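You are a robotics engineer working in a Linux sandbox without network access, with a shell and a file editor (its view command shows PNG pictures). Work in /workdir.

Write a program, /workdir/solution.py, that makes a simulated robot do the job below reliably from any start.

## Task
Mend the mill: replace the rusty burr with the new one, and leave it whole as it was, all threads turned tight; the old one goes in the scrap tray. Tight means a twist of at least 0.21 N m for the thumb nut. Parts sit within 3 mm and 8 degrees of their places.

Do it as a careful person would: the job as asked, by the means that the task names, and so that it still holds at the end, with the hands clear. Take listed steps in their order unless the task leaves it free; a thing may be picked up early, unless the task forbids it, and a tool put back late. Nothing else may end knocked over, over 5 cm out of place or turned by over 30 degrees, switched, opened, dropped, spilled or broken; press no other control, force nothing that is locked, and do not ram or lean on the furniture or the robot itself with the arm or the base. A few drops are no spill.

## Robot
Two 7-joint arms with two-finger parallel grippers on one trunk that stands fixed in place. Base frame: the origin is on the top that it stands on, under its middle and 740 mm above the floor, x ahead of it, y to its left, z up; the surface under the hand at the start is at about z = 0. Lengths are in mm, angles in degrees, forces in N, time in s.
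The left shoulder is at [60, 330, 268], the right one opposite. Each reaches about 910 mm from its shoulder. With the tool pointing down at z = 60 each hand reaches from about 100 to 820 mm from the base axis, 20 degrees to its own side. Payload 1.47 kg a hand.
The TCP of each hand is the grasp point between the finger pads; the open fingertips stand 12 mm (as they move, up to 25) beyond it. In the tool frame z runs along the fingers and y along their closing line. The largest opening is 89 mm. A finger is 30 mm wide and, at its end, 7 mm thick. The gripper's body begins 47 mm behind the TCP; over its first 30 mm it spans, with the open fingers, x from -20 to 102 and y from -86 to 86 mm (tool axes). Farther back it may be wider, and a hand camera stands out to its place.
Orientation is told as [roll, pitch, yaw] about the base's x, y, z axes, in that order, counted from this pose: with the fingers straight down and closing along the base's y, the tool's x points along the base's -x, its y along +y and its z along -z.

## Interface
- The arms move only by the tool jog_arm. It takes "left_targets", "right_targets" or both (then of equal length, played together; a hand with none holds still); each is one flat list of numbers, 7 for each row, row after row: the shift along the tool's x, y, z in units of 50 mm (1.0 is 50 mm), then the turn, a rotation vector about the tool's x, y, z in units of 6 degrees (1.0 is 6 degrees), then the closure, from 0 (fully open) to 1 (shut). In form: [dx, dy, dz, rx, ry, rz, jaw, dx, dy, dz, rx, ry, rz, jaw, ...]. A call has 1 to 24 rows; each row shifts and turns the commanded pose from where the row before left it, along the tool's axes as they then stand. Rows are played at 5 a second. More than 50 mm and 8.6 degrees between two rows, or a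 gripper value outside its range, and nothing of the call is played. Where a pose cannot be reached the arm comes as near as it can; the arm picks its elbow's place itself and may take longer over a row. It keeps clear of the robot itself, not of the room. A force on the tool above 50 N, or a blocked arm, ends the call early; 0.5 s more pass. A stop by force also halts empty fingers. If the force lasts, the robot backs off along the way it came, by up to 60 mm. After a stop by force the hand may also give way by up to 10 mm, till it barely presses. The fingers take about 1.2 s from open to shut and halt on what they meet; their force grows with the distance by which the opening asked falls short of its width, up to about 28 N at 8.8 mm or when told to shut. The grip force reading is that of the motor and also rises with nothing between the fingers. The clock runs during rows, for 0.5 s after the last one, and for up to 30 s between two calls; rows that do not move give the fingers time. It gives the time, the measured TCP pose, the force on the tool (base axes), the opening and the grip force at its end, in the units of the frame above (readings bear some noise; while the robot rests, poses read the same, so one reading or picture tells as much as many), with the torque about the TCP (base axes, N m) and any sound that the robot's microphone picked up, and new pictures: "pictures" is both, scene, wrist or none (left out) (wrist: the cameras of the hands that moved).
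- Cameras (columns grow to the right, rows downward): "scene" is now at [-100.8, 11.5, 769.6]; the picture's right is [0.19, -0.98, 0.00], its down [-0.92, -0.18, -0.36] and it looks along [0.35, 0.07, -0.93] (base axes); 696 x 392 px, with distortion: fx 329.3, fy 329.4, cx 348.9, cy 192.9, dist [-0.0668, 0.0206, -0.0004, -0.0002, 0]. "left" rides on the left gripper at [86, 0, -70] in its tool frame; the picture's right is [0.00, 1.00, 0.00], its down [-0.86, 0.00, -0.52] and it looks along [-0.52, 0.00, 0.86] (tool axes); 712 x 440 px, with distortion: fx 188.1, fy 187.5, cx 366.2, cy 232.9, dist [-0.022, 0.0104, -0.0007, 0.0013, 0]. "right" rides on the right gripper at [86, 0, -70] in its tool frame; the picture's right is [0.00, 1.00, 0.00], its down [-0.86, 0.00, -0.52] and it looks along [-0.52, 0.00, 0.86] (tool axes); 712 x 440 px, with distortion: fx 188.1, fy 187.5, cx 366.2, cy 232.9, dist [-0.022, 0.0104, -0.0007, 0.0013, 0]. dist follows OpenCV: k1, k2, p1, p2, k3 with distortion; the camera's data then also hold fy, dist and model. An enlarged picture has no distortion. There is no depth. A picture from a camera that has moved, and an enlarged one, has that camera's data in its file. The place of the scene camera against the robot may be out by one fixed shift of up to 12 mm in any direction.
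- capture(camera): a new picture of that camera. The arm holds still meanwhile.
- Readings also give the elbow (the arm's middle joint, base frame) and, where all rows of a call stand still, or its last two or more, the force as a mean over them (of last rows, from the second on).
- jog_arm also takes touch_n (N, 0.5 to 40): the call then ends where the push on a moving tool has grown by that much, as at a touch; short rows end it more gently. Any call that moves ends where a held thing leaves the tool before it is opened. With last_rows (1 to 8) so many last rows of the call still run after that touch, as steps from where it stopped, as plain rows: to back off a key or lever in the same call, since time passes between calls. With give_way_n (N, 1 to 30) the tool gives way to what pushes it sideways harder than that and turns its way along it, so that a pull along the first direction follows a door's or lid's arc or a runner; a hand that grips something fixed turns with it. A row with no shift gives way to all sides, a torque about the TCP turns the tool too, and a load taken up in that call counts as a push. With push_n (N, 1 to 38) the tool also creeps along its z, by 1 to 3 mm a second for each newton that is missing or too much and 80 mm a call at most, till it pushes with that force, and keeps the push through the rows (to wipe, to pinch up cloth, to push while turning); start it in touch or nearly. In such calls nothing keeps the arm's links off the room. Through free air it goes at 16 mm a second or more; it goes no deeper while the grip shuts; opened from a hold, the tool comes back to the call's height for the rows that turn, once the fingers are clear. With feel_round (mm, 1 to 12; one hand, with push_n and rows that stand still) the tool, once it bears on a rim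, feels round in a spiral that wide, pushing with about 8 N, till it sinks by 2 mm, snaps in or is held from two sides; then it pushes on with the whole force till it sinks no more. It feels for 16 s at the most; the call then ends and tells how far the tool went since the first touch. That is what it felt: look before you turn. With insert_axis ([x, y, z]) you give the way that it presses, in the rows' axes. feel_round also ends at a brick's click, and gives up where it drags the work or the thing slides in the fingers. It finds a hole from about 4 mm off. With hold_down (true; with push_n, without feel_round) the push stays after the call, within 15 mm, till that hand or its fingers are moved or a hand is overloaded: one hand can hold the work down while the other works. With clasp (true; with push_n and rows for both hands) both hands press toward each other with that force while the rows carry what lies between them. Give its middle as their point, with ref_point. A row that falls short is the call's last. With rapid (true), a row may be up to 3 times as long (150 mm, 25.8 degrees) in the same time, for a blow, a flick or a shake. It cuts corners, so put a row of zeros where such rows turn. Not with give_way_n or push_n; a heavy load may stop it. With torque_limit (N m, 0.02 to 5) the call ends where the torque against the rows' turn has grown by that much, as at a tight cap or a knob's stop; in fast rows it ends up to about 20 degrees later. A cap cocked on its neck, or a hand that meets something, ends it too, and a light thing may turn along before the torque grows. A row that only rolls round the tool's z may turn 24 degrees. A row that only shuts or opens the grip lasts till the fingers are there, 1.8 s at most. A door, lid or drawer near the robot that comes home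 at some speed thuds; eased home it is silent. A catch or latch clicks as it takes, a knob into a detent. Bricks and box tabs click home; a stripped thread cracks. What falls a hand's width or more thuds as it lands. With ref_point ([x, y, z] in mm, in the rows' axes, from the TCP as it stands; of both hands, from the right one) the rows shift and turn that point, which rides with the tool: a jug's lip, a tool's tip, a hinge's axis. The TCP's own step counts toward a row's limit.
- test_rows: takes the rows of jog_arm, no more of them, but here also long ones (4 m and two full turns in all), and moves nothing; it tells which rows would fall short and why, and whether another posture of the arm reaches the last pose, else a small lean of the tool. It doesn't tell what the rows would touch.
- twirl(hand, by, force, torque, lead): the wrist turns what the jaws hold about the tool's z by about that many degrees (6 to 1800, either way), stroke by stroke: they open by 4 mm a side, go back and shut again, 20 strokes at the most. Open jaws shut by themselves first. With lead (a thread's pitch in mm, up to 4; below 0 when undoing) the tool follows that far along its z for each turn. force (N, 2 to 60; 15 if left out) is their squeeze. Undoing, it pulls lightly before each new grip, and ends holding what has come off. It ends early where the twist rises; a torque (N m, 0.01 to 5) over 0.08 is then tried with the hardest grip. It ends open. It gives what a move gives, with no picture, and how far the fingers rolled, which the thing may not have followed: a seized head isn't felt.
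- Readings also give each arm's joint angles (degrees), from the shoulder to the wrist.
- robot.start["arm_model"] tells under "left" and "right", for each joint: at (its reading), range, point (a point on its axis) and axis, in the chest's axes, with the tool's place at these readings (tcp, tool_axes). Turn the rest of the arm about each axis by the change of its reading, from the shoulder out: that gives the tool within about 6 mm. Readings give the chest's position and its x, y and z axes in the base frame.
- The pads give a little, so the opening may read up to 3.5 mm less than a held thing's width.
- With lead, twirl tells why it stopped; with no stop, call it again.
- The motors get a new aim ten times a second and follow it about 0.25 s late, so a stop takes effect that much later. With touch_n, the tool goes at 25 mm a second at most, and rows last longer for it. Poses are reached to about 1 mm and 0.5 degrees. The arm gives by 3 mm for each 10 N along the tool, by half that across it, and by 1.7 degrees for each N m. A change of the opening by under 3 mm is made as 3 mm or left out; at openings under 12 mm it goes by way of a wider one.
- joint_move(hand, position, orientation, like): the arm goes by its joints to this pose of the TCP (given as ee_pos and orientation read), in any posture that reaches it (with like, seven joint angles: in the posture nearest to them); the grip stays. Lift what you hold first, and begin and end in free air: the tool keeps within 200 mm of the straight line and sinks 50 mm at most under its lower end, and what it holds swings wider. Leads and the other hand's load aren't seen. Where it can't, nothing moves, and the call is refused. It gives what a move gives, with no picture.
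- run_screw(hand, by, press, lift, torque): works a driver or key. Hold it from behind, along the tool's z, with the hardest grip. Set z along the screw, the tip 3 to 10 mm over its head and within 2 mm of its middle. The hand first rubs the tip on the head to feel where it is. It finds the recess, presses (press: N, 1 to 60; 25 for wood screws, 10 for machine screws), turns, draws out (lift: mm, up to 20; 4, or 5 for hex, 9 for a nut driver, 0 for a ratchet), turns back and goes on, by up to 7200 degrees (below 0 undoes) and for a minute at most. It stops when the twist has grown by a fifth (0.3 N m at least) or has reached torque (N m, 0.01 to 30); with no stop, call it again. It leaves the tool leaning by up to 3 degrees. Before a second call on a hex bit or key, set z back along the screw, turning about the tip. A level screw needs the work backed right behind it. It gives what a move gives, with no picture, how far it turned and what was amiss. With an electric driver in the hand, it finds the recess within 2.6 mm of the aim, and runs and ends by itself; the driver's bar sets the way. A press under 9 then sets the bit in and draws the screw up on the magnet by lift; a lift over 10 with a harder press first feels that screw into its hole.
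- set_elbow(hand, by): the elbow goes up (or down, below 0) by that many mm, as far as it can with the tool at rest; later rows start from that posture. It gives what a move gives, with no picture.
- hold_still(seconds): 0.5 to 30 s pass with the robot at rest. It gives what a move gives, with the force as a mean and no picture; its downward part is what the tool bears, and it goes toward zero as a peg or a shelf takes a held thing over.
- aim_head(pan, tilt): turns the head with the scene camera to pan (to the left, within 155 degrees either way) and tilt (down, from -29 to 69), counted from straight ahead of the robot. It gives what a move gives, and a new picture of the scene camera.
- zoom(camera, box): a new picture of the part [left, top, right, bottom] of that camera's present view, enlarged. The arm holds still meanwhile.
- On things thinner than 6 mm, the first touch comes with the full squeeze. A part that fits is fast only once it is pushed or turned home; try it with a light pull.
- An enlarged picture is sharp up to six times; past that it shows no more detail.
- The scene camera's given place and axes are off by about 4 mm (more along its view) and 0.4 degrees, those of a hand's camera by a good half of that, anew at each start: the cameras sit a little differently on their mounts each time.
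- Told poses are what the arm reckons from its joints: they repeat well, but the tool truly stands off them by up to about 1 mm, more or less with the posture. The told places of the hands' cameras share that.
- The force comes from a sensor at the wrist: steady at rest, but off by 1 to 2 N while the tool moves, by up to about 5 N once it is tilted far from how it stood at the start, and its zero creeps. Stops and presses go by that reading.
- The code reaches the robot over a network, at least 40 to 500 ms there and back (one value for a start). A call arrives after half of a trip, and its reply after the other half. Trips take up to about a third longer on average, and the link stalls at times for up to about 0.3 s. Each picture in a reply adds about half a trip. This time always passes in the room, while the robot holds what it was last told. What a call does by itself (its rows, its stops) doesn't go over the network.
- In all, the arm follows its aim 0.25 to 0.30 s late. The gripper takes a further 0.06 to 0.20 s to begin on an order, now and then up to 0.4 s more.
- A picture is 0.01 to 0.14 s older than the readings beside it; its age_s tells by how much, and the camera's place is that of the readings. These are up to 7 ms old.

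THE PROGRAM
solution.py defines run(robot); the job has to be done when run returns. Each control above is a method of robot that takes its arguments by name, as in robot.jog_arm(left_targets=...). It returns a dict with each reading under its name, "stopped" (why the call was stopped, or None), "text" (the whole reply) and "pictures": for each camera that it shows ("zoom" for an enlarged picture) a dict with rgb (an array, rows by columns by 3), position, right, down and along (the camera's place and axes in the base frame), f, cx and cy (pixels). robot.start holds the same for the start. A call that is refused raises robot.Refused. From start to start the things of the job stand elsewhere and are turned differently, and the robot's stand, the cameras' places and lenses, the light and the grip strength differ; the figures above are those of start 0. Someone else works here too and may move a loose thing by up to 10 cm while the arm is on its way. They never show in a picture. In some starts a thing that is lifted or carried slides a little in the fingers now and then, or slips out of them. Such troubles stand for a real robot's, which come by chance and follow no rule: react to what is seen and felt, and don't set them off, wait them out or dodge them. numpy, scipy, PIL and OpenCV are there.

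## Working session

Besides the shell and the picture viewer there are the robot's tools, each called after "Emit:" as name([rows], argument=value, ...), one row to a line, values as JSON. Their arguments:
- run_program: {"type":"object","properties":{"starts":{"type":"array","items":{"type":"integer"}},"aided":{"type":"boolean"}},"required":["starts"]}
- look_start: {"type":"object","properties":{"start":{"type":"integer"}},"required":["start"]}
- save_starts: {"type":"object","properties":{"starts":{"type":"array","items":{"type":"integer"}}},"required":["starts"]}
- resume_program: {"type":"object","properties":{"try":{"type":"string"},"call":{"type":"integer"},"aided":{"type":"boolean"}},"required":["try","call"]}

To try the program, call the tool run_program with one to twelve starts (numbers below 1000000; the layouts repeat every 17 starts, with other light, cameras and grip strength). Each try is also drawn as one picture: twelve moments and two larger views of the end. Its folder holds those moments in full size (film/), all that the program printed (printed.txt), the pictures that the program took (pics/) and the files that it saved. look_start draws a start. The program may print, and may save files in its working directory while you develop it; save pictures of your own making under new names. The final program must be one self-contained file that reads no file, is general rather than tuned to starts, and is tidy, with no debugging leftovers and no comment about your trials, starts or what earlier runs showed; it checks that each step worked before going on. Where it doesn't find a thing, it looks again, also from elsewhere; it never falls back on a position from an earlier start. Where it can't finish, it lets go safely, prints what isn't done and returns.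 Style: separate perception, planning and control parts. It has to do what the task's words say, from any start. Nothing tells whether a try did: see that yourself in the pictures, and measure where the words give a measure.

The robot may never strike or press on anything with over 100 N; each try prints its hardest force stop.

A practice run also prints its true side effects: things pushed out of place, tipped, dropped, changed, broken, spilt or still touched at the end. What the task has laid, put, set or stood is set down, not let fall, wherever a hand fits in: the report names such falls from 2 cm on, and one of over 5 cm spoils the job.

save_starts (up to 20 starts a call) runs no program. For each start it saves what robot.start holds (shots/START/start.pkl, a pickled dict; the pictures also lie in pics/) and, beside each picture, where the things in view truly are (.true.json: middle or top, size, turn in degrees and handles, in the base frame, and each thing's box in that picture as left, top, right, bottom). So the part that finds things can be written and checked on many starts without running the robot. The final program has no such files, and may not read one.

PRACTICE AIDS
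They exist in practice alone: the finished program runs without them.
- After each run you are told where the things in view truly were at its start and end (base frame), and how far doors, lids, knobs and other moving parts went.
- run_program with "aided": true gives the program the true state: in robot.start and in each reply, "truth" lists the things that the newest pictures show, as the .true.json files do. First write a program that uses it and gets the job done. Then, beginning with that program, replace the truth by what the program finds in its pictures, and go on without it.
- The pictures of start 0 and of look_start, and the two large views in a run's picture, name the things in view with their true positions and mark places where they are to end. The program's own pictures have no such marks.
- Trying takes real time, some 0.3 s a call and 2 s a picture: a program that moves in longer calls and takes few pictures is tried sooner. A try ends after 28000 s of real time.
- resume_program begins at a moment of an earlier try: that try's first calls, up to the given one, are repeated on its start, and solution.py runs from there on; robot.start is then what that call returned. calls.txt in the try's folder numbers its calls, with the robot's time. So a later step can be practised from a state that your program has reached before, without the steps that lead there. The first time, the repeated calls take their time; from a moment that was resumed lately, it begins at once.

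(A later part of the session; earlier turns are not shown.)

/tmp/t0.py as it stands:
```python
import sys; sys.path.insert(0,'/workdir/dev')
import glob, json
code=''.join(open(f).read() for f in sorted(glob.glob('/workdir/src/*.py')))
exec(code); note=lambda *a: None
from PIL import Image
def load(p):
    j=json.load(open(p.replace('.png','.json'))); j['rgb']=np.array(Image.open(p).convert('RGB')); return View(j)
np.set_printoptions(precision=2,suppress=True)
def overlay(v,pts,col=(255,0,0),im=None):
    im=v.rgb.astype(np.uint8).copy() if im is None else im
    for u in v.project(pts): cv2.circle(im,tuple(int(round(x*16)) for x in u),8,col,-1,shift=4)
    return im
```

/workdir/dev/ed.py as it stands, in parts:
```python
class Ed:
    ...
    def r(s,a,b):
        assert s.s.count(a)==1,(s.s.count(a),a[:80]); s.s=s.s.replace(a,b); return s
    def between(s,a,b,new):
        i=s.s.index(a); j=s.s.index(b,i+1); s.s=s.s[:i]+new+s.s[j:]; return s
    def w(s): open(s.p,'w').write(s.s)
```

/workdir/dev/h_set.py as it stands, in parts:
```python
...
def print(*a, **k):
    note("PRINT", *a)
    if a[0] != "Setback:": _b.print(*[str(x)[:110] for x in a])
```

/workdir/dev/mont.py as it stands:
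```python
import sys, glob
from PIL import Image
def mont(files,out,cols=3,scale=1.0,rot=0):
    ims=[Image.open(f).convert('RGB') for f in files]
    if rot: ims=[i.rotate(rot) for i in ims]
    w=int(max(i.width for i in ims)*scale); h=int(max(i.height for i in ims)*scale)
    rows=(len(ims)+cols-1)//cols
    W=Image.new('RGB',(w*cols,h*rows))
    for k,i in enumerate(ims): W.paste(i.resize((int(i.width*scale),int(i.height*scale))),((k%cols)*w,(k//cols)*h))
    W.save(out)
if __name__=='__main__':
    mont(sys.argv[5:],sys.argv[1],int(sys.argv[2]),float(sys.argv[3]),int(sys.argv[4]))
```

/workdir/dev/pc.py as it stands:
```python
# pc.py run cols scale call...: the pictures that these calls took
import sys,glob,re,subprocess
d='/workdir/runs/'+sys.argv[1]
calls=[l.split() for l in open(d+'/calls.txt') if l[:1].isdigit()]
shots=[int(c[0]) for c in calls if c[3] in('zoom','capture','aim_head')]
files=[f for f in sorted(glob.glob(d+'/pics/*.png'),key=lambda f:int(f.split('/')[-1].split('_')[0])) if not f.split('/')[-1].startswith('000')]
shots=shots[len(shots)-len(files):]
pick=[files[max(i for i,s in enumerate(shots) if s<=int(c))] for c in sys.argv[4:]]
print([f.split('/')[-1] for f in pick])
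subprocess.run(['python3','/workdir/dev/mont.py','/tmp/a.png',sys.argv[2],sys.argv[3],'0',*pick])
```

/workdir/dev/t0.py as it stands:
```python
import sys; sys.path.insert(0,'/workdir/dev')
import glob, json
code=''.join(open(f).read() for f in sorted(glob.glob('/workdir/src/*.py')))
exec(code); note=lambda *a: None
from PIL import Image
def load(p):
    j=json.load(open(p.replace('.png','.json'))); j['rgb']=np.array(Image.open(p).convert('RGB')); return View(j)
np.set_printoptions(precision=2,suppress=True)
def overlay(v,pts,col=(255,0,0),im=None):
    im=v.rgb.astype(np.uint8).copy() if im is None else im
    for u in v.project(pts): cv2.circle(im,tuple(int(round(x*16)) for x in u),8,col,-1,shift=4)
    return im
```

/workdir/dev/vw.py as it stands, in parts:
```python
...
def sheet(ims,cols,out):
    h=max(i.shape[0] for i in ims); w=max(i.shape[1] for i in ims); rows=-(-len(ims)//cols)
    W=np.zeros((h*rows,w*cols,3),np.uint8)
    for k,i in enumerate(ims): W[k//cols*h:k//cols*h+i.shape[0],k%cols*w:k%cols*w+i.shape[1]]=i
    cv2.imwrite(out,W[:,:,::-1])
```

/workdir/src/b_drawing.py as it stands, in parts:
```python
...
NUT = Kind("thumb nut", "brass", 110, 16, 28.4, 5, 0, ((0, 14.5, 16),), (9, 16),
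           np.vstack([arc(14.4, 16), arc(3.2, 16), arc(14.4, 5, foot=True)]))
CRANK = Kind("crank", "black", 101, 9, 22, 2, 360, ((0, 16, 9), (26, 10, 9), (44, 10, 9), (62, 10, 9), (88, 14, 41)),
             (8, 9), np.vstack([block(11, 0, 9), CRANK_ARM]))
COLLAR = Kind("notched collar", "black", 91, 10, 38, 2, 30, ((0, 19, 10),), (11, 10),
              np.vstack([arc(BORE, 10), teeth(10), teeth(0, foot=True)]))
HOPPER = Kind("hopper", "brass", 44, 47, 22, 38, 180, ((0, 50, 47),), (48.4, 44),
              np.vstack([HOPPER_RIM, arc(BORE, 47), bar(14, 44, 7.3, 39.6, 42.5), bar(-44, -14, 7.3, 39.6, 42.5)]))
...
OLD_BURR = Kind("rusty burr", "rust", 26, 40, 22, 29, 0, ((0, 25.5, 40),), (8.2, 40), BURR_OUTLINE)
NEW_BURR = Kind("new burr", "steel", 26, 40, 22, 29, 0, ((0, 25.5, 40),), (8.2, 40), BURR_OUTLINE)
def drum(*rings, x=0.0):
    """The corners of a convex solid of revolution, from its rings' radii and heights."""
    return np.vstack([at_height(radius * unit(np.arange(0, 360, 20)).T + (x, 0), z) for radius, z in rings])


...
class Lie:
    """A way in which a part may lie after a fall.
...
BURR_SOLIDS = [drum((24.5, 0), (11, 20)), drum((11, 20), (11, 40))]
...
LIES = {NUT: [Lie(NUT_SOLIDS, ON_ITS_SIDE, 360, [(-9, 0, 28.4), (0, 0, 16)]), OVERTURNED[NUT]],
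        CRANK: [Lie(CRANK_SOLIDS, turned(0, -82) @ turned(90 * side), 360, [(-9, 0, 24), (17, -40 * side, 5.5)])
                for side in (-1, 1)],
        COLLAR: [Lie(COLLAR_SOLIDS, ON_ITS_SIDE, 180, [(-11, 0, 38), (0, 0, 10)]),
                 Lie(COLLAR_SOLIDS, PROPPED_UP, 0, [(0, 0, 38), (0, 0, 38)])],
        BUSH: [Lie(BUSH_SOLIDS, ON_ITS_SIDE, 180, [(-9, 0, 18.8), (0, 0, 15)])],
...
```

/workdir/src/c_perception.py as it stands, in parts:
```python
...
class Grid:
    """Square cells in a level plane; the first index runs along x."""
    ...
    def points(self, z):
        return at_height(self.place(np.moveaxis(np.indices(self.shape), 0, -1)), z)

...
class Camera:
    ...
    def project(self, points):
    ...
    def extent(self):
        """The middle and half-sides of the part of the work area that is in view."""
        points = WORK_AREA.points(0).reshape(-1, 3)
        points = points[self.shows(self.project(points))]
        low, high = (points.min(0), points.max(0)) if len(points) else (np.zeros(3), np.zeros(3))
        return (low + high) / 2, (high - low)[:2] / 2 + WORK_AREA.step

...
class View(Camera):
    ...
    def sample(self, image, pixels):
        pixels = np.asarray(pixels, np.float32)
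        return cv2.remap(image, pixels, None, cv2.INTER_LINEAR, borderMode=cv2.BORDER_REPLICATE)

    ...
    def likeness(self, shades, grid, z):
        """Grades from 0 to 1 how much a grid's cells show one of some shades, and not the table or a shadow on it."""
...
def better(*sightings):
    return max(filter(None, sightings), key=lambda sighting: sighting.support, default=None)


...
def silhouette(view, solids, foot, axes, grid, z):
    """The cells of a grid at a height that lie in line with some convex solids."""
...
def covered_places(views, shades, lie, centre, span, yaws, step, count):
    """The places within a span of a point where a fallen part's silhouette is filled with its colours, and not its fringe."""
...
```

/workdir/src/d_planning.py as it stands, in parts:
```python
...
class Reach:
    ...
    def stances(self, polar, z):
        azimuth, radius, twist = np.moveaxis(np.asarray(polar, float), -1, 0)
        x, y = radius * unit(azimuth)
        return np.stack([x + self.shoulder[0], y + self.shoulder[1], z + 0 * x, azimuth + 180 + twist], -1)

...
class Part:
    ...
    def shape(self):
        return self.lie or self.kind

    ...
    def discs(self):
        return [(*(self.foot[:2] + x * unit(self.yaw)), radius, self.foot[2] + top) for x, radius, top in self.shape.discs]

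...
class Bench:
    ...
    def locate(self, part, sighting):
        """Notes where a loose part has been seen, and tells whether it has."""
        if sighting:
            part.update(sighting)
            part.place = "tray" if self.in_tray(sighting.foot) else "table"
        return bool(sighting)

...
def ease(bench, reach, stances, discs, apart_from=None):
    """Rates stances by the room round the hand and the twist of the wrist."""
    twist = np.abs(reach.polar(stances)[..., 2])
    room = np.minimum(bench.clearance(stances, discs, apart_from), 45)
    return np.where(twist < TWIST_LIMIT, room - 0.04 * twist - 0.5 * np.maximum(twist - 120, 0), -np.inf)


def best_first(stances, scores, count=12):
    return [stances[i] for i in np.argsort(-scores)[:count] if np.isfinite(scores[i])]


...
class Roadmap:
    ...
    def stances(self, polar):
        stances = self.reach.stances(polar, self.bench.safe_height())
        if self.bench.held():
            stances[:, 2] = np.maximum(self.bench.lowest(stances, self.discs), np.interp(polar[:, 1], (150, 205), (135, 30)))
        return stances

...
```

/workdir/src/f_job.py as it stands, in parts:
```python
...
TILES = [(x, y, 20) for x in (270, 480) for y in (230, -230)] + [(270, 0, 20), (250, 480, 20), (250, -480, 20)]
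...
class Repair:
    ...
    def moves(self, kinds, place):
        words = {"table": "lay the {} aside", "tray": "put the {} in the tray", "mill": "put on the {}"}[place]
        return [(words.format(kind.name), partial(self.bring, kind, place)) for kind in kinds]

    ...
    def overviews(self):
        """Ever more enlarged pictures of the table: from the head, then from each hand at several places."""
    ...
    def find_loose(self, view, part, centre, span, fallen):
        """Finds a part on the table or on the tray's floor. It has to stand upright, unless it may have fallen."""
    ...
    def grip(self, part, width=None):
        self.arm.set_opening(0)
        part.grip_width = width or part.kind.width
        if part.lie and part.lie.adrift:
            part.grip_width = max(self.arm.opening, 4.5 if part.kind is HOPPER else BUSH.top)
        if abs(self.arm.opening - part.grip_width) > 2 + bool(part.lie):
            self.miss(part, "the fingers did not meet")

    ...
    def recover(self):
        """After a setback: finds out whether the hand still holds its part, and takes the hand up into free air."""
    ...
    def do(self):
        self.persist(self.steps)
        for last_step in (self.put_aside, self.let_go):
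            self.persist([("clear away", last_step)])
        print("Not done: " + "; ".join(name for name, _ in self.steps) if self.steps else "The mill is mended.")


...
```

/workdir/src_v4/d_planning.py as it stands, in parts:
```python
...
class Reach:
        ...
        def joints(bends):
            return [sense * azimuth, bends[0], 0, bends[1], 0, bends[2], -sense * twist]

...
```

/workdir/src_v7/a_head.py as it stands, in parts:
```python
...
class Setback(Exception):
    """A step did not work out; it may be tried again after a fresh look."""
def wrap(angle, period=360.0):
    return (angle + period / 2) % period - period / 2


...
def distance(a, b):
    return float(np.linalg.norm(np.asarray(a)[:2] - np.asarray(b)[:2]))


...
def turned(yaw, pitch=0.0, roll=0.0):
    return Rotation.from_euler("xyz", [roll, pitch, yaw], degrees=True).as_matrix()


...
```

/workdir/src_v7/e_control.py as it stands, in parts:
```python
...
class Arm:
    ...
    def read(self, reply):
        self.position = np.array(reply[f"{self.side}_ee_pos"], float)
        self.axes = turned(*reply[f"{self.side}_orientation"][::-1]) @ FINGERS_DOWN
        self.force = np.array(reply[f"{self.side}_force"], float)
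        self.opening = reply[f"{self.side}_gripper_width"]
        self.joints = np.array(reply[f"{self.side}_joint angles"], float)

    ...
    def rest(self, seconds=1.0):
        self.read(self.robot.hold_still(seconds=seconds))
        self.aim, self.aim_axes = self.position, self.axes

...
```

```bash
cd /workdir; sed -n '/CHAOS notched/,$p' runs/055_start163/log.txt | grep -v "twist\|==" | cut -c1-260 | head -24; echo ------; sed -n '/CHAOS new/,$p' runs/055_start168/log.txt | grep -v "twist\|==\|None$\|\] way \|test:\|no route" | cut -c1-190 | head -40
```

```text
[540 c357] CHAOS notched collar from [ 322. -363.  117.] opening 0.00 true ((358.00 -327.00 5.00) 86.00 180)
[540 c357] PRINT Setback: chaos: the held thing left the tool
[541 c358] lost notched collar [ 346.98 -380.    116.9 ]
[547 c364] way notched collar False 3 46.23 [-10. -43.  -1. 164.   0.  59.  -0.]
[548 c366] spot notched collar ([ 358.08 -327.94    0.  ] [  11.1    52.06 -116.9 ] 10.19 0.55 None)
[550 c368] way notched collar False 5 -13.92 [ -1. -30.   1. 156.   1.  53. -11.]
[551 c370] spot notched collar ([ 358.11 -327.29    0.  ] [0.03 0.65 0.  ] 10.59 0.50 None)
[553 c372] way notched collar False 2 -13.92 [ -1. -30.   1. 156.   1.  53. -11.]
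[560 c374] PRINT Setback: the fingers touched something over the notched collar
[566 c379] way notched collar False 13 -22.00 [ 14. -30. -13. 156.  -8.  54. -64.]
[568 c382] spot notched collar ([ 357.77 -328.06    0.  ] [-0.34 -0.77  0.  ] 10.82 0.57 None)
[570 c384] way notched collar False 2 -22.00 [  0. -30.   0. 156.   0.  54. -70.]
[577 c386] PRINT Setback: the fingers touched something over the notched collar
[586 c391] way notched collar False 16 3.00 [-19. -43.  25. 162.  19.  60.  18.]
[594 c396] way notched collar False 19 16.01 [ 34. -34. -40. 153. -25.  57. -92.]
[603 c402] way notched collar False 19 18.00 [-29. -47.  34. 161.  27.  63.  12.]
[606 c406] adrift notched collar [ 358.77 -328.56    2.  ]
[612 c408] way notched collar False 12 9.78 [-17. -31.  17. 156.  10.  54. 101.]
[620 c411] touched [0.23 0.36 6.9 ] [ 0.  -0.2 -0.2]
[622 c413] PRINT Setback: the fingers did not meet the notched collar
[633 c420] way notched collar False 12 18.00 [ 18. -40. -13. 162. -10.  58.  43.]
[641 c425] way notched collar False 19 16.01 [ 34. -33. -40. 152. -25.  57. -92.]
[650 c431] way notched collar False 19 18.00 [-29. -46.  34. 161.  27.  63.  13.]
[654 c435] adrift notched collar [ 359.77 -329.06    2.  ]
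------
[397 c225] CHAOS new burr from [ 235. -111.   61.] opening 0.00 true ((215.00 -43.00 17.00) 116.00 112)
[397 c225] PRINT Setback: chaos: the held thing left the tool
[400 c226] lost new burr [226.39 -82.45  61.2 ]
[435 c247] adrift new burr [234.28 -49.05   6.  ]
[451 c254] lift new burr [ 0.02  0.3  47.  ] 0.00
[462 c259] set down new burr [219.79 100.22  47.   219.58] True -13.80
[496 c280] adrift new burr [214.15  95.17   2.  ]
[516 c287] lift new burr [ 0.44  0.11 47.4 ] 0.00
[524 c291] set down new burr [219.75  99.63  47.4  249.58] True -17.70
[553 c307] adrift new burr [219.55 100.97   2.  ]
[573 c314] lift new burr [-0.32  0.32 47.1 ] 0.00
[581 c318] set down new burr [219.82 100.41  47.1  249.58] True -17.70
[610 c334] adrift new burr [219.15  99.57  -2.  ]
[630 c341] lift new burr [-0.25 -0.77 47.6 ] 0.00
[638 c345] set down new burr [220.8   99.97  47.6  249.58] True -22.10
[667 c361] adrift new burr [219.65  99.47  -2.  ]
[689 c369] lift new burr [-0.11 -0.14 46.9 ] 0.00
[697 c373] set down new burr [220.17 100.05  46.9  249.58] True -21.90
[726 c391] adrift new burr [219.35 101.08  -2.  ]
[746 c398] lift new burr [ 0.92  0.09 46.9 ] 0.00
[755 c402] set down new burr [219.59  99.17  46.9  249.58] True -21.70
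[784 c418] adrift new burr [219.27  98.76  -2.  ]
[804 c425] lift new burr [ 0.13  0.71 47.1 ] 0.00
[813 c429] set down new burr [219.29 100.12  47.1  249.58] True -22.00
[840 c445] adrift new burr [219.1  100.43  -2.  ]
[860 c452] lift new burr [-0.08 -0.13 46.8 ] 0.00
[869 c456] set down new burr [220.15 100.03  46.8  249.58] True -21.60
[896 c472] adrift new burr [219.15 101.22   2.  ]
[916 c479] lift new burr [-0.19 -0.65 47.3 ] -0.00
[924 c483] set down new burr [220.68  99.95  47.3  249.58] True -18.00
[954 c499] adrift new burr [219.45 101.42   2.  ]
[974 c506] lift new burr [ 0.38 -0.62 47.  ] 0.00
[982 c510] set down new burr [220.45  99.43  47.   249.58] True -17.90
[984 c511] PRINT Setback: the new burr does not get to its place
[1014 c529] adrift new burr [219.15  98.82  -2.  ]
[1036 c537] lift new burr [-0.34 -0.41 47.5 ] 0.00
[1045 c541] set down new burr [220.5  100.17  47.5  249.58] True -21.80
[1074 c559] adrift new burr [219.39 100.98  -2.  ]
[1095 c566] lift new burr [-0.18 -0.07 46.9 ] 0.00
[1103 c570] set down new burr [220.13 100.15  46.9  249.58] True -21.80
```

```bash
cd /workdir; sed -n '/c435\]/,$p' runs/055_start163/log.txt | grep -v "twist\|==\| way " | cut -c1-240 | awk '!s[substr($0,index($0,"]"))]++' | head -24; python3 dev/pc.py 055_start163 3 0.6 366 370 406; cp /tmp/a.png /tmp/b.png;  python3 dev/pc.py 055_start168 3 0.6 236 247 268 274 280 307; python3 -c "
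from PIL import Image
a,b=Image.open('/tmp/a.png'),Image.open('/tmp/b.png'); w=Image.new('RGB',(a.width,a.height+b.height)); w.paste(b,(0,0)); w.paste(a,(0,b.height)); w.save('/tmp/a.png')"
```

```text
[654 c435] adrift notched collar [ 359.77 -329.06    2.  ]
[663 c439] touched [ 0.03  0.16 19.5 ] [ 0.1 -0.8  0.2]
[663 c439] PRINT Setback: the fingers touched something over the notched collar
[687 c457] adrift notched collar [ 359.27 -328.06    2.  ]
[705 c464] touched [ 1.03  0.56 19.6 ] [ 0.4 -0.8  0.6]
[740 c487] adrift notched collar [ 358.77 -328.56   -2.  ]
[751 c492] touched [ 0.23 -0.84  7.3 ] [-0.2 -0.3 -0.1]
[754 c494] PRINT Setback: the fingers did not meet the notched collar
[790 c523] spot notched collar None
[790 c524] spot notched collar ([ 362.86 -351.08    0.  ] [  4.1  -22.51   2.  ] 9.99 0.53 None)
[790 c526] spot notched collar ([ 362.65 -351.13    0.  ] [  3.88 -22.57   2.  ] 9.92 0.59 None)
[790 c529] spot notched collar ([ 362.89 -351.09    0.  ] [  4.12 -22.53   2.  ] 9.83 0.58 None)
[805 c534] spot notched collar ([ 360.48 -337.91    0.  ] [-2.16 13.22  0.  ] 9.89 0.51 None)
[815 c540] between notched collar ([0.41 0.42 0.  ] -539.56 0.69)
[823 c545] touched [-0.58  0.33 38.3 ] [-0.7 -0.2  0. ]
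[829 c552] spot notched collar ([ 359.99 -337.58    0.  ] [-0.97  0.68  0.  ] 10.57 0.63 None)
[835 c557] spot notched collar ([ 361.1  -337.35    0.  ] [1.11 0.23 0.  ] 10.24 0.52 None)
[856 c577] adrift notched collar [ 363.6  -339.35   10.  ]
[868 c582] touched [ 1.1   0.45 11.5 ] [-0.2  0.1  0.3]
[889 c602] adrift notched collar [ 364.6  -339.85   14.  ]
[929 c629] adrift notched collar [ 365.6  -340.35   18.  ]
[950 c640] PRINT Not done: put on the notched collar; put on the crank; screw the thumb nut tight; check the tray
['412_zoom.png', '416_zoom.png', '454_zoom.png']
['274_zoom.png', '287_zoom.png', '287_zoom.png', '316_zoom.png', '322_zoom.png', '351_zoom.png']
```

View /tmp/a.png

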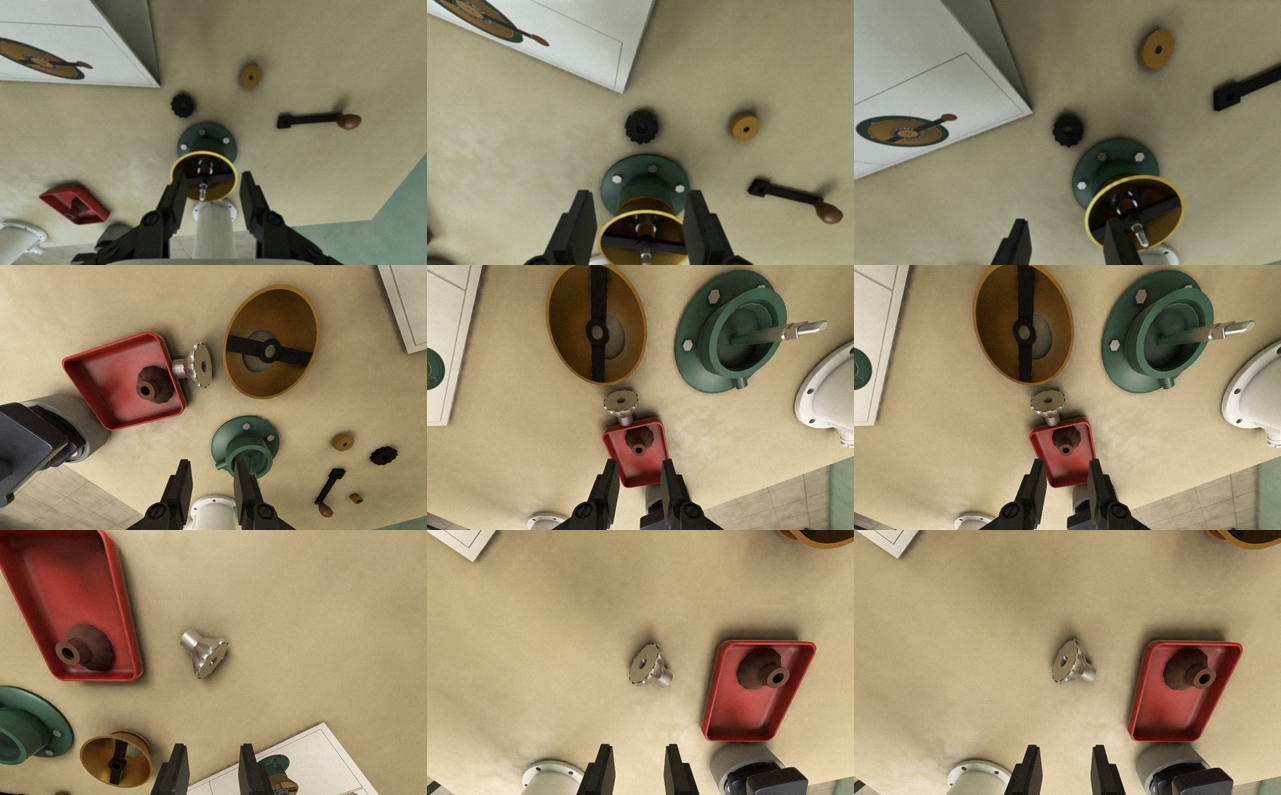

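```bash
cd /workdir/dev; grep "new burr" ../runs/055_start168/log.txt | grep "spot\|set down" | sed -n 4,12p | cut -c1-120; cat > /tmp/t.py <<'EOF'
exec(open('/workdir/dev/t0.py').read())
from vw import sheet
ims=[]
for n in ('309','316','322','339','345','351'):
    import os
    f=f'/workdir/runs/055_start168/pics/{n}_zoom.png'
    if not os.path.exists(f): print('no',n); continue
    v=load(f); c=np.array([217,98,0.])
    g=Grid(c[:2]-55,c[:2]+55,0.55)
    im=v.sample(v.rgb,v.project(g.points(12))).astype(np.uint8)
    col=[im]+[np.repeat((255*v.likeness([s],g,12))[...,None],3,2).astype(np.uint8) for s in ('steel','fluted')]
    ims.append(np.vstack(col))
    lie=LIES[NEW_BURR][0]
    for sh in (['steel'],['fluted'],['steel','fluted']):
        print(n,sh,[(p.foot[:2].round(),p.yaw,round(p.support,2)) for p in covered_places([v],sh,lie,c,40,np.arange(0,360,6),1.2,2)])
sheet(ims,6,'/tmp/a.png')
EOF
python3 /tmp/t.py; ls ../runs/055_start168/pics | grep png | sed -n 95,125p | tr '\n' ' '
```

```text
[435 c247] spot new burr None
[462 c259] set down new burr [219.79 100.22  47.   219.58] True -13.80
[475 c269] spot new burr None
[482 c274] spot new burr None
[496 c280] spot new burr None
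[524 c291] set down new burr [219.75  99.63  47.4  249.58] True -17.70
[532 c298] spot new burr None
[540 c302] spot new burr None
[553 c307] spot new burr None
no 309
316 ['steel'] [(array([197.,  87.]), np.float64(30.0), np.float64(0.22))]
316 ['fluted'] [(array([213.,  93.]), np.float64(132.0), np.float64(0.56)), (array([206.,  84.]), np.float64(156.0), np.float64(0.55))]
316 ['steel', 'fluted'] [(array([213.,  93.]), np.float64(132.0), np.float64(0.56)), (array([206.,  84.]), np.float64(156.0), np.float64(0.55))]
322 ['steel'] []
322 ['fluted'] [(array([209.,  96.]), np.float64(48.0), np.float64(0.52)), (array([218.,  99.]), np.float64(300.0), np.float64(0.51))]
322 ['steel', 'fluted'] [(array([209.,  96.]), np.float64(48.0), np.float64(0.51)), (array([218.,  99.]), np.float64(300.0), np.float64(0.5))]
no 339
no 345
351 ['steel'] []
351 ['fluted'] [(array([215.,  96.]), np.float64(48.0), np.float64(0.58)), (array([221., 102.]), np.float64(300.0), np.float64(0.51))]
351 ['steel', 'fluted'] [(array([215.,  96.]), np.float64(48.0), np.float64(0.56)), (array([221., 102.]), np.float64(300.0), np.float64(0.5))]
316_zoom.png 322_zoom.png 342_zoom.png 346_zoom.png 351_zoom.png 371_zoom.png 375_zoom.png 380_zoom.png 399_zoom.png 403_zoom.png 409_zoom.png 431_zoom.png 435_zoom.png 440_zoom.png 459_zoom.png 464_zoom.png 469_zoom.png 488_zoom.png 492_zoom.png 497_zoom.png 516_zoom.png 520_zoom.png 525_zoom.png 544_zoom.png 548_zoom.png 554_zoom.png 575_zoom.png 579_zoom.png 585_zoom.png 606_zoom.png 611_zoom.png 
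```

View /tmp/a.png

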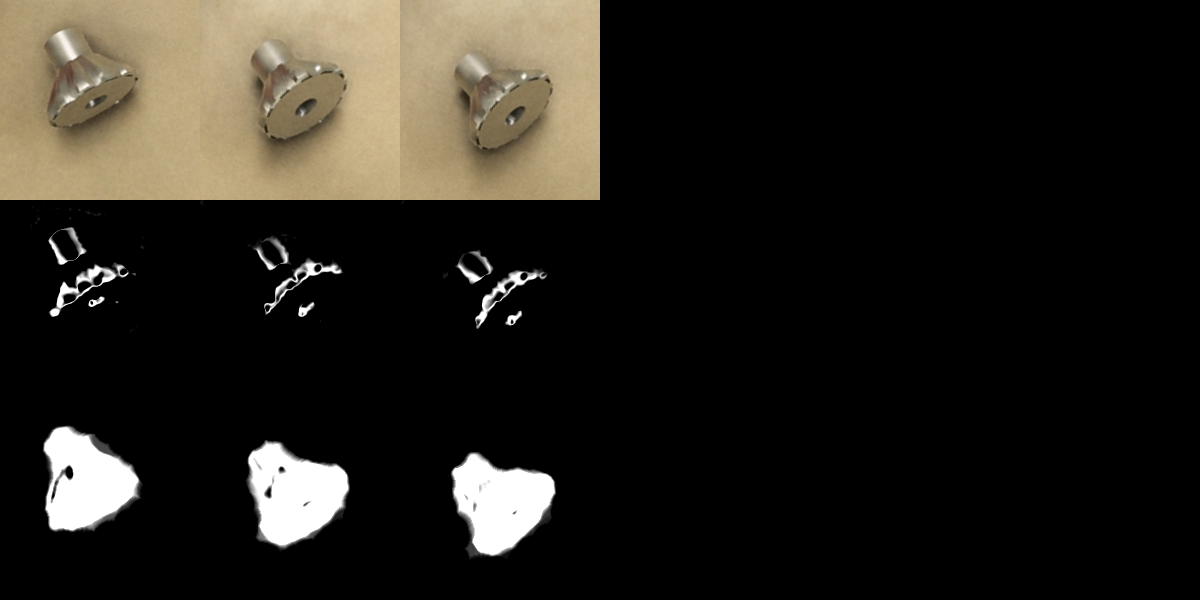

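```bash
cd /workdir/dev; cat > /tmp/t.py <<'EOF'
exec(open('/workdir/dev/t0.py').read())
from vw import sheet
N=('316','322','342','346','351','371','375','380')
V=[load(f'/workdir/runs/055_start168/pics/{n}_zoom.png') for n in N]
c=np.array([217,98,0.])
def fit(v,lie,sh=['fluted']):
    out=[]
    for g in covered_places([v],sh,lie,c,40,np.arange(0,360,6),1.2,4):
        out+=covered_places([v],sh,lie,g.foot,5,g.yaw+np.arange(-10,11,2),0.6,1)
    return sorted(out,key=lambda p:-p.support)
for name,sol in (('A',[drum((25.5,0),(25.5,4),(13,24)),drum((11,24),(11,40))]),('B',[drum((26.5,-1),(26.5,5),(14,24)),drum((12,24),(12,41))]),('C',[drum((27.5,-2),(27.5,5),(15,24)),drum((13,24),(13,42))])):
    lie=Lie(sol,turned(0,-111),360,[(-24,0,22)]); ims=[]
    print(name)
    for v in V:
        f=fit(v,lie); o=[p for p in f if abs(wrap(p.yaw-f[0].yaw))>40]
        print('  ',f[0].foot[:2].round(1),f[0].yaw,round(float(f[0].support),2),'|',[(int(p.yaw),round(float(p.support),2)) for p in o[:1]])
        g=Grid(c[:2]-45,c[:2]+45,0.55); im=v.sample(v.rgb,v.project(g.points(12))).astype(np.uint8)
        m=silhouette(v,lie.solids,f[0].foot,turned(f[0].yaw),g,12)
        im[cv2.dilate(m,np.ones((3,3)))-m>0]=(255,0,0); ims.append(im)
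    sheet(ims,8,f'/tmp/a{name}.png')
cv2.imwrite('/tmp/a.png',np.vstack([cv2.imread(f'/tmp/a{n}.png') for n in 'ABC']))
EOF
python3 /tmp/t.py
```

```text
A
   [208.   87.2] 146.0 0.63 | [(32, 0.6)]
   [211.6  92. ] 34.0 0.69 | [(160, 0.49)]
   [212.2  98. ] 42.0 0.71 | [(278, 0.48)]
   [214.   90.8] 154.0 0.66 | [(220, 0.45)]
   [217.  95.] 42.0 0.76 | [(168, 0.5)]
   [211.6  98. ] 38.0 0.74 | [(148, 0.49)]
   [212.8  90.8] 150.0 0.7 | [(218, 0.46)]
   [216.4  95. ] 42.0 0.69 | [(296, 0.63)]
B
   [202.6  89. ] 30.0 0.77 | [(144, 0.71)]
   [212.2  90.8] 36.0 0.82 | [(286, 0.73)]
   [212.2  98. ] 38.0 0.81 | []
   [207.4  92. ] 40.0 0.79 | [(152, 0.73)]
   [217.6  94.4] 44.0 0.82 | [(292, 0.75)]
   [211.6  98. ] 36.0 0.83 | []
   [206.8  92. ] 38.0 0.82 | [(150, 0.74)]
   [217.   94.4] 42.0 0.78 | [(292, 0.71)]
C
   [202.6  89.6] 30.0 0.8 | [(146, 0.73)]
   [212.8  90.2] 36.0 0.81 | [(284, 0.74)]
   [212.2  98. ] 38.0 0.78 | []
   [208.  92.] 38.0 0.8 | [(150, 0.74)]
   [218.2  92.6] 44.0 0.79 | [(290, 0.76)]
   [211.6  98.6] 34.0 0.79 | [(154, 0.69)]
   [206.8  92. ] 36.0 0.79 | [(148, 0.73)]
   [218.2  93.8] 42.0 0.78 | [(290, 0.72)]
```

View /tmp/a.png

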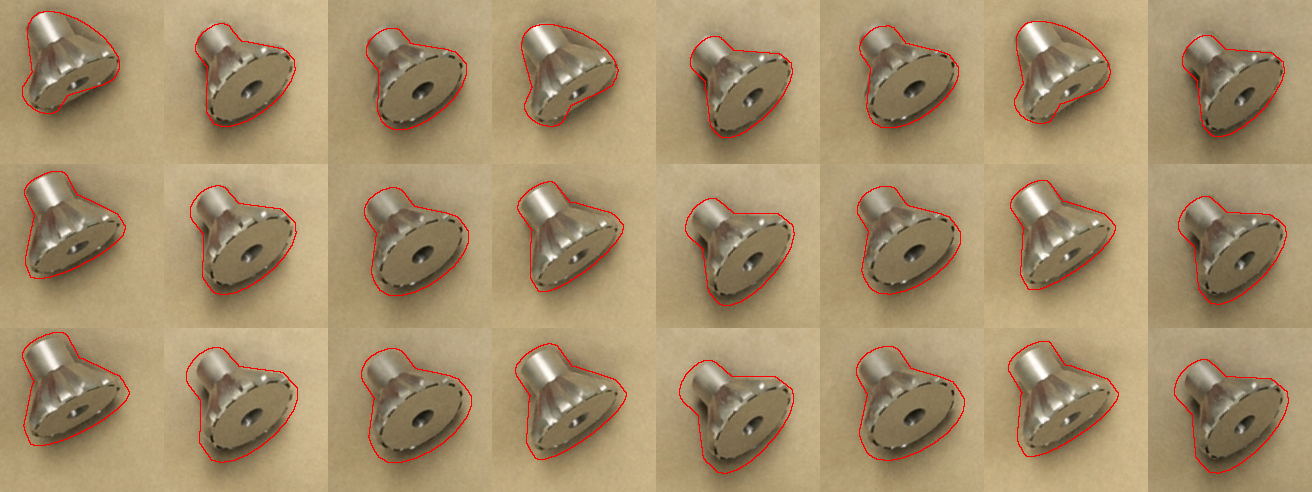

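```bash
cd /workdir/dev; cat > /tmp/e.py <<'EOF'
from ed import Ed
e = Ed('b_drawing.py')
e.r('BURR_SOLIDS = [drum((24.5, 0), (11, 20)), drum((11, 20), (11, 40))]', 'BURR_SOLIDS = [drum((25.5, 0), (25.5, 4), (13, 24)), drum((11, 24), (11, 40))]')
e.r('''        **dict.fromkeys((OLD_BURR, NEW_BURR), [Lie(BURR_SOLIDS, turned(0, -110), 360, [(-24, 0, 22)])])}
''', '''        **{kind: [Lie([size * solid for solid in BURR_SOLIDS], turned(0, -111), 360, [(-25, 0, 22)])]
           for kind, size in ((OLD_BURR, 1), (NEW_BURR, 1.05))}}       # the new one shows by its edges, and so a little larger
''').w()
e = Ed('c_perception.py')
e.r('''    found, shades = [], [kind.colour] + ["wood"] * (kind is CRANK)
''', '''    found, shades = [], {CRANK: ["black", "wood"], NEW_BURR: ["fluted"]}.get(kind, [kind.colour])
''')
e.r('''                 "steel": [(-redness - 0.01) / 0.03, -light / 0.2, (light + 1.2) / 0.3, (redness + 0.28) / 0.08],
''', '').w()
e = Ed('d_planning.py')
e.r('''    """Free spots on the table for a held part, best first. They lie near by, well within reach, and suit the next grip."""
''', '''    """Free spots on the table for a held part, best first.

    They lie near by, well within reach and off the lanes that the burrs take, and suit the next grip.
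    """
''')
e.r('''    return best_first(stances, np.where(fit, ease(bench, reach, stances, discs) - 0.08 * way - 0.3 * brink, -np.inf), 30)[::3]
''', '''    lanes = np.linspace(bench.mill.foot, [bench.tray.foot, bench.parts[NEW_BURR].foot], 12).reshape(-1, 3)
    in_lane = np.maximum(part.shape.discs[0][1] + 70 - cKDTree(lanes[:, :2]).query(stances[:, :2])[0], 0)
    scores = ease(bench, reach, stances, discs) - 0.08 * way - 0.3 * brink - 0.5 * in_lane
    return best_first(stances, np.where(fit, scores, -np.inf), 30)[::3]
''').w()
e = Ed('f_job.py')
e.between('''        part.misses, found = [], None
''', '''    def look_between_fingers''', '''        by_hopper = distance(part.foot, bench.mill.foot) < 130 and bench.parts[HOPPER].place == "mill"
        stuck, part.misses = by_hopper and len(part.misses) > 3, []
        if stuck or not self.search_table(part):
            if by_hopper:
                self.plan_emptying(part)
            raise Setback(f"the {kind.name} is nowhere to be had")

    def search_table(self, part):
        """Looks for a part all over the table, and tells whether it has been found."""
        found = None
        for count, view in enumerate(self.overviews()):
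            if view.dist is None:
                found = better(found, self.find_loose(view, part, *view.extent(), fallen=True))
            if count >= len(TILES) and self.bench.locate(part, found):
                return True
        return False

    def plan_emptying(self, part):
        """A part may lie deep in the hopper, or close under it. That has to come off first, and go back on if the new burr is in."""
        in_the_way = [kind for kind in (CRANK, COLLAR, HOPPER) if self.bench.parts[kind].place == "mill"]
        back_on = in_the_way[::-1] if self.bench.parts[NEW_BURR].place == "mill" else []
        self.steps[:0] = self.moves([*in_the_way, part.kind], "table") + self.moves(back_on, "mill")

''')
e.r("if len(part.misses) < 6 else []", "if len(part.misses) < 5 else []")
e.w()
EOF
cat ed.py; PYTHONPATH=. python3 /tmp/e.py; sed -n '/def search(/,/def look_between/p' ../src/f_job.py | tail -42; grep "== next: put on the new\|c26[0-3]\]" ../runs/055_start168/log.txt; sed -n 257,263p ../runs/055_start168/calls.txt
```

```text
class Ed:
    def __init__(s,p): s.p='/workdir/src/'+p; s.s=open(s.p).read()
    def r(s,a,b):
        assert s.s.count(a)==1,(s.s.count(a),a[:80]); s.s=s.s.replace(a,b); return s
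    def between(s,a,b,new):
        i=s.s.index(a); j=s.s.index(b,i+1); s.s=s.s[:i]+new+s.s[j:]; return s
    def w(s): open(s.p,'w').write(s.s)
        One that lies in no known way, or cannot be taken as it seems to lie, is gripped anyhow, to be laid elsewhere.
        """
        bench, kind, views = self.bench, part.kind, []
        over_mill, span = distance(part.foot, bench.mill.foot) < 52, 140 + 0.5 * part.foot[2] * (not part.misses)
        arm = self.worker if over_mill else self.arm_for(part.foot, kind)
        for twist in (0, 90, -90):
            self.go_over(arm, bench.mill.foot if over_mill else part.foot, kind, twist, aside=0 if over_mill else 45)
            if over_mill and len(part.misses) < 3 and bench.locate(part, self.look_at_spindle(kind, part.yaw)):
                part.place = "spindle"
                return
            view = arm.look(at_height(part.foot, 20), span + 10)
            if len(part.misses) < 2 and self.spot(view, part, span, fallen=True):
                return
            views.append(view.without(bench.look_alikes(part)))
        sightings = find_adrift(views, kind, part.foot, span - 30, bench.mill.foot) if len(part.misses) < 5 else []
        if bench.locate(part, bench.best_sighting(sightings, part)):
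            note("adrift", kind.name, part.foot)
            return self.take_fallen(part)
        by_hopper = distance(part.foot, bench.mill.foot) < 130 and bench.parts[HOPPER].place == "mill"
        stuck, part.misses = by_hopper and len(part.misses) > 3, []
        if stuck or not self.search_table(part):
            if by_hopper:
                self.plan_emptying(part)
            raise Setback(f"the {kind.name} is nowhere to be had")

    def search_table(self, part):
        """Looks for a part all over the table, and tells whether it has been found."""
        found = None
        for count, view in enumerate(self.overviews()):
            if view.dist is None:
                found = better(found, self.find_loose(view, part, *view.extent(), fallen=True))
            if count >= len(TILES) and self.bench.locate(part, found):
                return True
        return False

    def plan_emptying(self, part):
        """A part may lie deep in the hopper, or close under it. That has to come off first, and go back on if the new burr is in."""
        in_the_way = [kind for kind in (CRANK, COLLAR, HOPPER) if self.bench.parts[kind].place == "mill"]
        back_on = in_the_way[::-1] if self.bench.parts[NEW_BURR].place == "mill" else []
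        self.steps[:0] = self.moves([*in_the_way, part.kind], "table") + self.moves(back_on, "mill")

    def look_between_fingers(self, part):
[359 c200] == next: put on the new burr
[2036 c1176] == next: put on the new burr
[2039 c1178] == next: put on the new burr
257 456.9 s jog_arm
258 458.9 s jog_arm
259 462.3 s jog_arm
260 463.9 s jog_arm
261 465.2 s joint_move
262 467.1 s jog_arm
263 468.2 s joint_move
```

```bash
cd /workdir/dev; cat > /tmp/e.py <<'EOF'
from ed import Ed
Ed('f_job.py').r('''        by_hopper = distance(part.foot, bench.mill.foot) < 130 and bench.parts[HOPPER].place == "mill"
''', '''        by_hopper = (distance(part.foot, bench.mill.foot) < 130
                     and bench.parts[HOPPER].place == "mill" and bench.parts[NUT].place != "mill")
''').w()
EOF
PYTHONPATH=. python3 /tmp/e.py; cat > h_lost.py <<'EOF'
# resume hook: KIND lies lost near PLACE; N steps are done from there
def go(job):
    for arm in job.arms:
        arm.rest(0.5); arm.upright = arm.joints[3] < 30; arm.jaw = float(np.clip(1 - arm.opening / 88.8, 0, 1))
    job.arm = next((a for a in job.arms if not a.upright), job.worker)
    part = job.bench.parts[KIND]
    part.place, part.foot, part.fell = "lost", np.array(PLACE, float), True
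    job.recover()
    job.steps = job.steps[:N]
    job.do()
EOF
cd ..; (echo 'KIND, PLACE, N = NEW_BURR, (220, 100, 0), 1'; cat dev/h_lost.py) > /tmp/go.py; dev/resume.sh runs/055_start168/state_200.pkl /tmp/go.py | grep -v unused
```

```text
2071 solution.py
```

Emit:
resume_program(try="055_start168", call=260, aided=true)

```text
start 168: the program ran to its end; ended at 966 s after 293 calls; force stops 0; side effects: none; picture: runs/056_start168/film.png
truly, at the start (base frame, mm): new burr middle [167.0, 118.0, 20.0], turned 39.0 degrees; brass bush middle [212.0, -200.0, 74.0], turned -90.0 degrees; brass hopper middle [212.0, -200.0, 68.0], turned -90.0 degrees; notched collar middle [212.0, -200.0, 96.0], turned -90.0 degrees; mill crank middle [212.0, -245.0, 121.0], turned -90.0 degrees; thumb nut middle [212.0, -200.0, 118.0], turned -90.0 degrees; rusty burr middle [212.0, -200.0, 46.0], turned -90.0 degrees; scrap tray top [140.0, -18.0, 4.0], turned -22.0 degrees; leaflet middle [501.0, 38.0, 133.0], turned -76.0 degrees; scrap tray middle [140.0, -18.0, 13.0], turned -22.0 degrees
truly, at the end (base frame, mm): new burr middle [212.0, -201.0, 46.0], turned 104.0 degrees; brass bush middle [359.0, -460.0, 8.0], turned -143.0 degrees; brass hopper middle [299.0, -80.0, 24.0], turned -44.0 degrees; notched collar middle [420.0, -359.0, 5.0], turned -125.0 degrees; mill crank middle [313.0, -396.0, 21.0], turned -126.0 degrees; thumb nut middle [360.0, -280.0, 8.0], turned 87.0 degrees; rusty burr middle [159.0, -33.0, 24.0], turned -119.0 degrees; scrap tray top [131.0, -16.0, 4.0], turned -21.0 degrees; leaflet middle [501.0, 38.0, 133.0], turned -76.0 degrees; scrap tray middle [131.0, -16.0, 13.0], turned -21.0 degrees
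Setback: the new burr does not get to its place
The mill is mended.
```

```bash
cd /workdir; cut -c1-200 runs/056_start168/log.txt | grep -v " way \|test:" | head -40
```

```text
[479 c213] spot new burr ([208.2  91.8   0. ] [-11.8  -8.2   0. ] 32.00 0.82 0)
[485 c218] spot new burr ([207.4  91.6   0. ] [-0.8 -0.2  0. ] 32.00 0.79 0)
[500 c225] lift new burr [25.56 -0.36 26.16] 180.00
[508 c230] set down new burr [124.22 159.89  26.16 231.07] True 0.24
[520 c239] spot new burr ([141.64 180.28   0.  ] [ 1.6 -0.2  0. ] 54.00 0.82 0)
[536 c247] lift new burr [25.97  0.6  27.15] -180.00
[545 c252] set down new burr [239.91 223.53  27.15 220.66] True -0.05
[552 c258] spot new burr ([260.18 239.14   0.  ] [ 0.4 -0.8  0. ] 42.00 0.83 0)
[566 c264] lift new burr [24.86  0.3  26.96] -180.00
[574 c269] set down new burr [143.29 141.6   26.96 228.45] True 0.34
[582 c275] spot new burr ([160.39 160.84   0.  ] [1.  0.4 0. ] 50.00 0.82 0)
[595 c281] lift new burr [24.8  -0.37 26.56] -180.00
[604 c286] set down new burr [241.43 223.56  26.56 220.66] True 0.24
[611 c292] spot new burr ([261.02 239.92   0.  ] [ 1.  -0.2  0. ] 42.00 0.82 0)
[624 c298] lift new burr [24.78  0.26 26.94] -180.00
[633 c303] set down new burr [143.37 141.62  26.94 228.45] True 0.26
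[640 c309] spot new burr ([162.28 159.59   0.  ] [ 1.6 -0.2  0. ] 52.00 0.79 0)
[656 c316] lift new burr [25.83  0.1  27.1 ] -180.00
[664 c321] set down new burr [240.34 223.24  27.1  220.66] True 0.10
[671 c327] spot new burr ([261.21 239.24   0.  ] [ 1.  -0.8  0. ] 42.00 0.83 0)
[684 c333] lift new burr [25.17  0.05 26.77] -180.00
[693 c338] set down new burr [143.27 141.19  26.77 228.45] True 0.23
[700 c344] spot new burr ([161.53 160.06   0.  ] [1.6 1.  0. ] 50.00 0.80 0)
[714 c350] lift new burr [24.7   0.33 27.54] 180.00
[723 c355] set down new burr [241.05 224.16  27.54 220.66] True -0.34
[730 c361] spot new burr ([260.96 240.45   0.  ] [ 1.  -0.2  0. ] 42.00 0.82 0)
[743 c367] lift new burr [24.57 -0.24 26.5 ] -180.00
[752 c372] set down new burr [143.88 141.45  26.5  228.45] True 0.30
[762 c381] spot new burr ([162.17 160.03   0.  ] [ 1.6 -0.2  0. ] 52.00 0.82 0)
[780 c390] lift new burr [24.75 -0.16 26.8 ] -180.00
[780 c390] PRINT Setback: the new burr does not get to its place
[790 c396] set down new burr [241.33 223.75  26.8  220.66] True 0.30
[798 c403] spot new burr ([260.59 240.09   0.  ] [ 1.  -0.2  0. ] 42.00 0.81 0)
[811 c409] lift new burr [25.44 -0.36 26.96] -180.00
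[820 c414] set down new burr [143.4  140.72  26.96 228.45] True 0.34
[828 c420] spot new burr ([160.82 159.19   0.  ] [ 1.  -0.8  0. ] 52.00 0.81 0)
[841 c426] lift new burr [25.04 -0.61 26.76] -180.00
[851 c431] set down new burr [226.99 235.94  26.76 284.82] True 0.04
[859 c438] spot new burr ([223.74 261.12   0.  ] [3.4 1.  0. ] 108.00 0.68 0)
[881 c446] lift new burr [-16.43   0.47  32.79] 0.00
```

```bash
cd /workdir; cut -c1-330 runs/056_start168/log.txt | sed -n '12,30p;/c446/,$p' | head -44
```

```text
[536 c247] lift new burr [25.97  0.6  27.15] -180.00
[541 c250] way new burr True 7 41.01 [ 75.  33.  -3. 100.   2.  47.  30.]
[545 c252] set down new burr [239.91 223.53  27.15 220.66] True -0.05
[551 c256] way new burr False 3 43.00 [ 71.  21.   1. 101.  -0.  58.  16.]
[552 c258] spot new burr ([260.18 239.14   0.  ] [ 0.4 -0.8  0. ] 42.00 0.83 0)
[555 c260] way new burr False 3 41.01 [72. 25. -1. 95.  1. 60. 29.]
[566 c264] lift new burr [24.86  0.3  26.96] -180.00
[570 c267] way new burr True 7 41.01 [ 78.  17.   2. 126.  -1.  37.  32.]
[574 c269] set down new burr [143.29 141.6   26.96 228.45] True 0.34
[580 c273] way new burr False 5 76.39 [ 73.   2.   5. 126.  -0.  52.   0.]
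[582 c275] spot new burr ([160.39 160.84   0.  ] [1.  0.4 0. ] 50.00 0.82 0)
[585 c277] way new burr False 5 67.49 [ 74.   6.   6. 121.  -1.  53.  30.]
[595 c281] lift new burr [24.8  -0.37 26.56] -180.00
[600 c284] way new burr True 7 41.01 [ 72.  33.   0. 100.  -0.  47.  31.]
[604 c286] set down new burr [241.43 223.56  26.56 220.66] True 0.24
[610 c290] way new burr False 3 43.00 [ 69.  21.   4. 101.  -2.  58.  17.]
[611 c292] spot new burr ([261.02 239.92   0.  ] [ 1.  -0.2  0. ] 42.00 0.82 0)
[614 c294] way new burr False 3 41.01 [70. 25.  2. 95. -1. 60. 31.]
[624 c298] lift new burr [24.78  0.26 26.94] -180.00
[881 c446] lift new burr [-16.43   0.47  32.79] 0.00
[892 c449] way new burr True 21 25.01 [ 19.  12. -45. 138.  15.  35. 104.]
[905 c455] tipped [ -2.7  45.1  -2.3  97.  -37.5  94.5 154. ] [ 439.7 -519.5   52.7] 56.06 [ 0.1 -0.7  0.5]
[922 c465] way new burr False 3 58.00 [-29. -14.  -1. 143.  -0.  51.   0.]
[923 c467] spot new burr ([ 437.14 -522.55    0.  ] [16.07 11.    0.  ] 0.00 1.00 None)
[926 c469] way new burr False 4 46.49 [-27.  -4.  -0. 133.  -0.  51.  -5.]
[927 c471] spot new burr ([ 437.3  -522.49    0.  ] [0.17 0.06 0.  ] 0.00 1.00 None)
[929 c473] way new burr False 2 46.49 [-27.  -4.  -0. 133.  -0.  51.  -5.]
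[937 c477] between new burr ([-0.8   0.07  0.  ] -38.44 1.00)
[940 c480] between new burr ([ 0.07  0.19 -0.  ] -38.44 0.92)
[940 c480] lift new burr [-0.52  0.03 54.5 ] 120.00
[948 c483] way new burr True 21 32.64 [ 22. -61.  16. 166.  15.  75.  -4.]
[952 c486] over new burr [-0.39 -0.08]
[960 c488] seat new burr [ 61. -50. -31. 179. -31.  51.  31.] [ 0.21 -0.48  0.1 ] [-0.1 -0.1 -1.2]
[962 c489] == next: end
[962 c489] == next: end
[966 c493] == next: end
[966 c493] PRINT The mill is mended.
```

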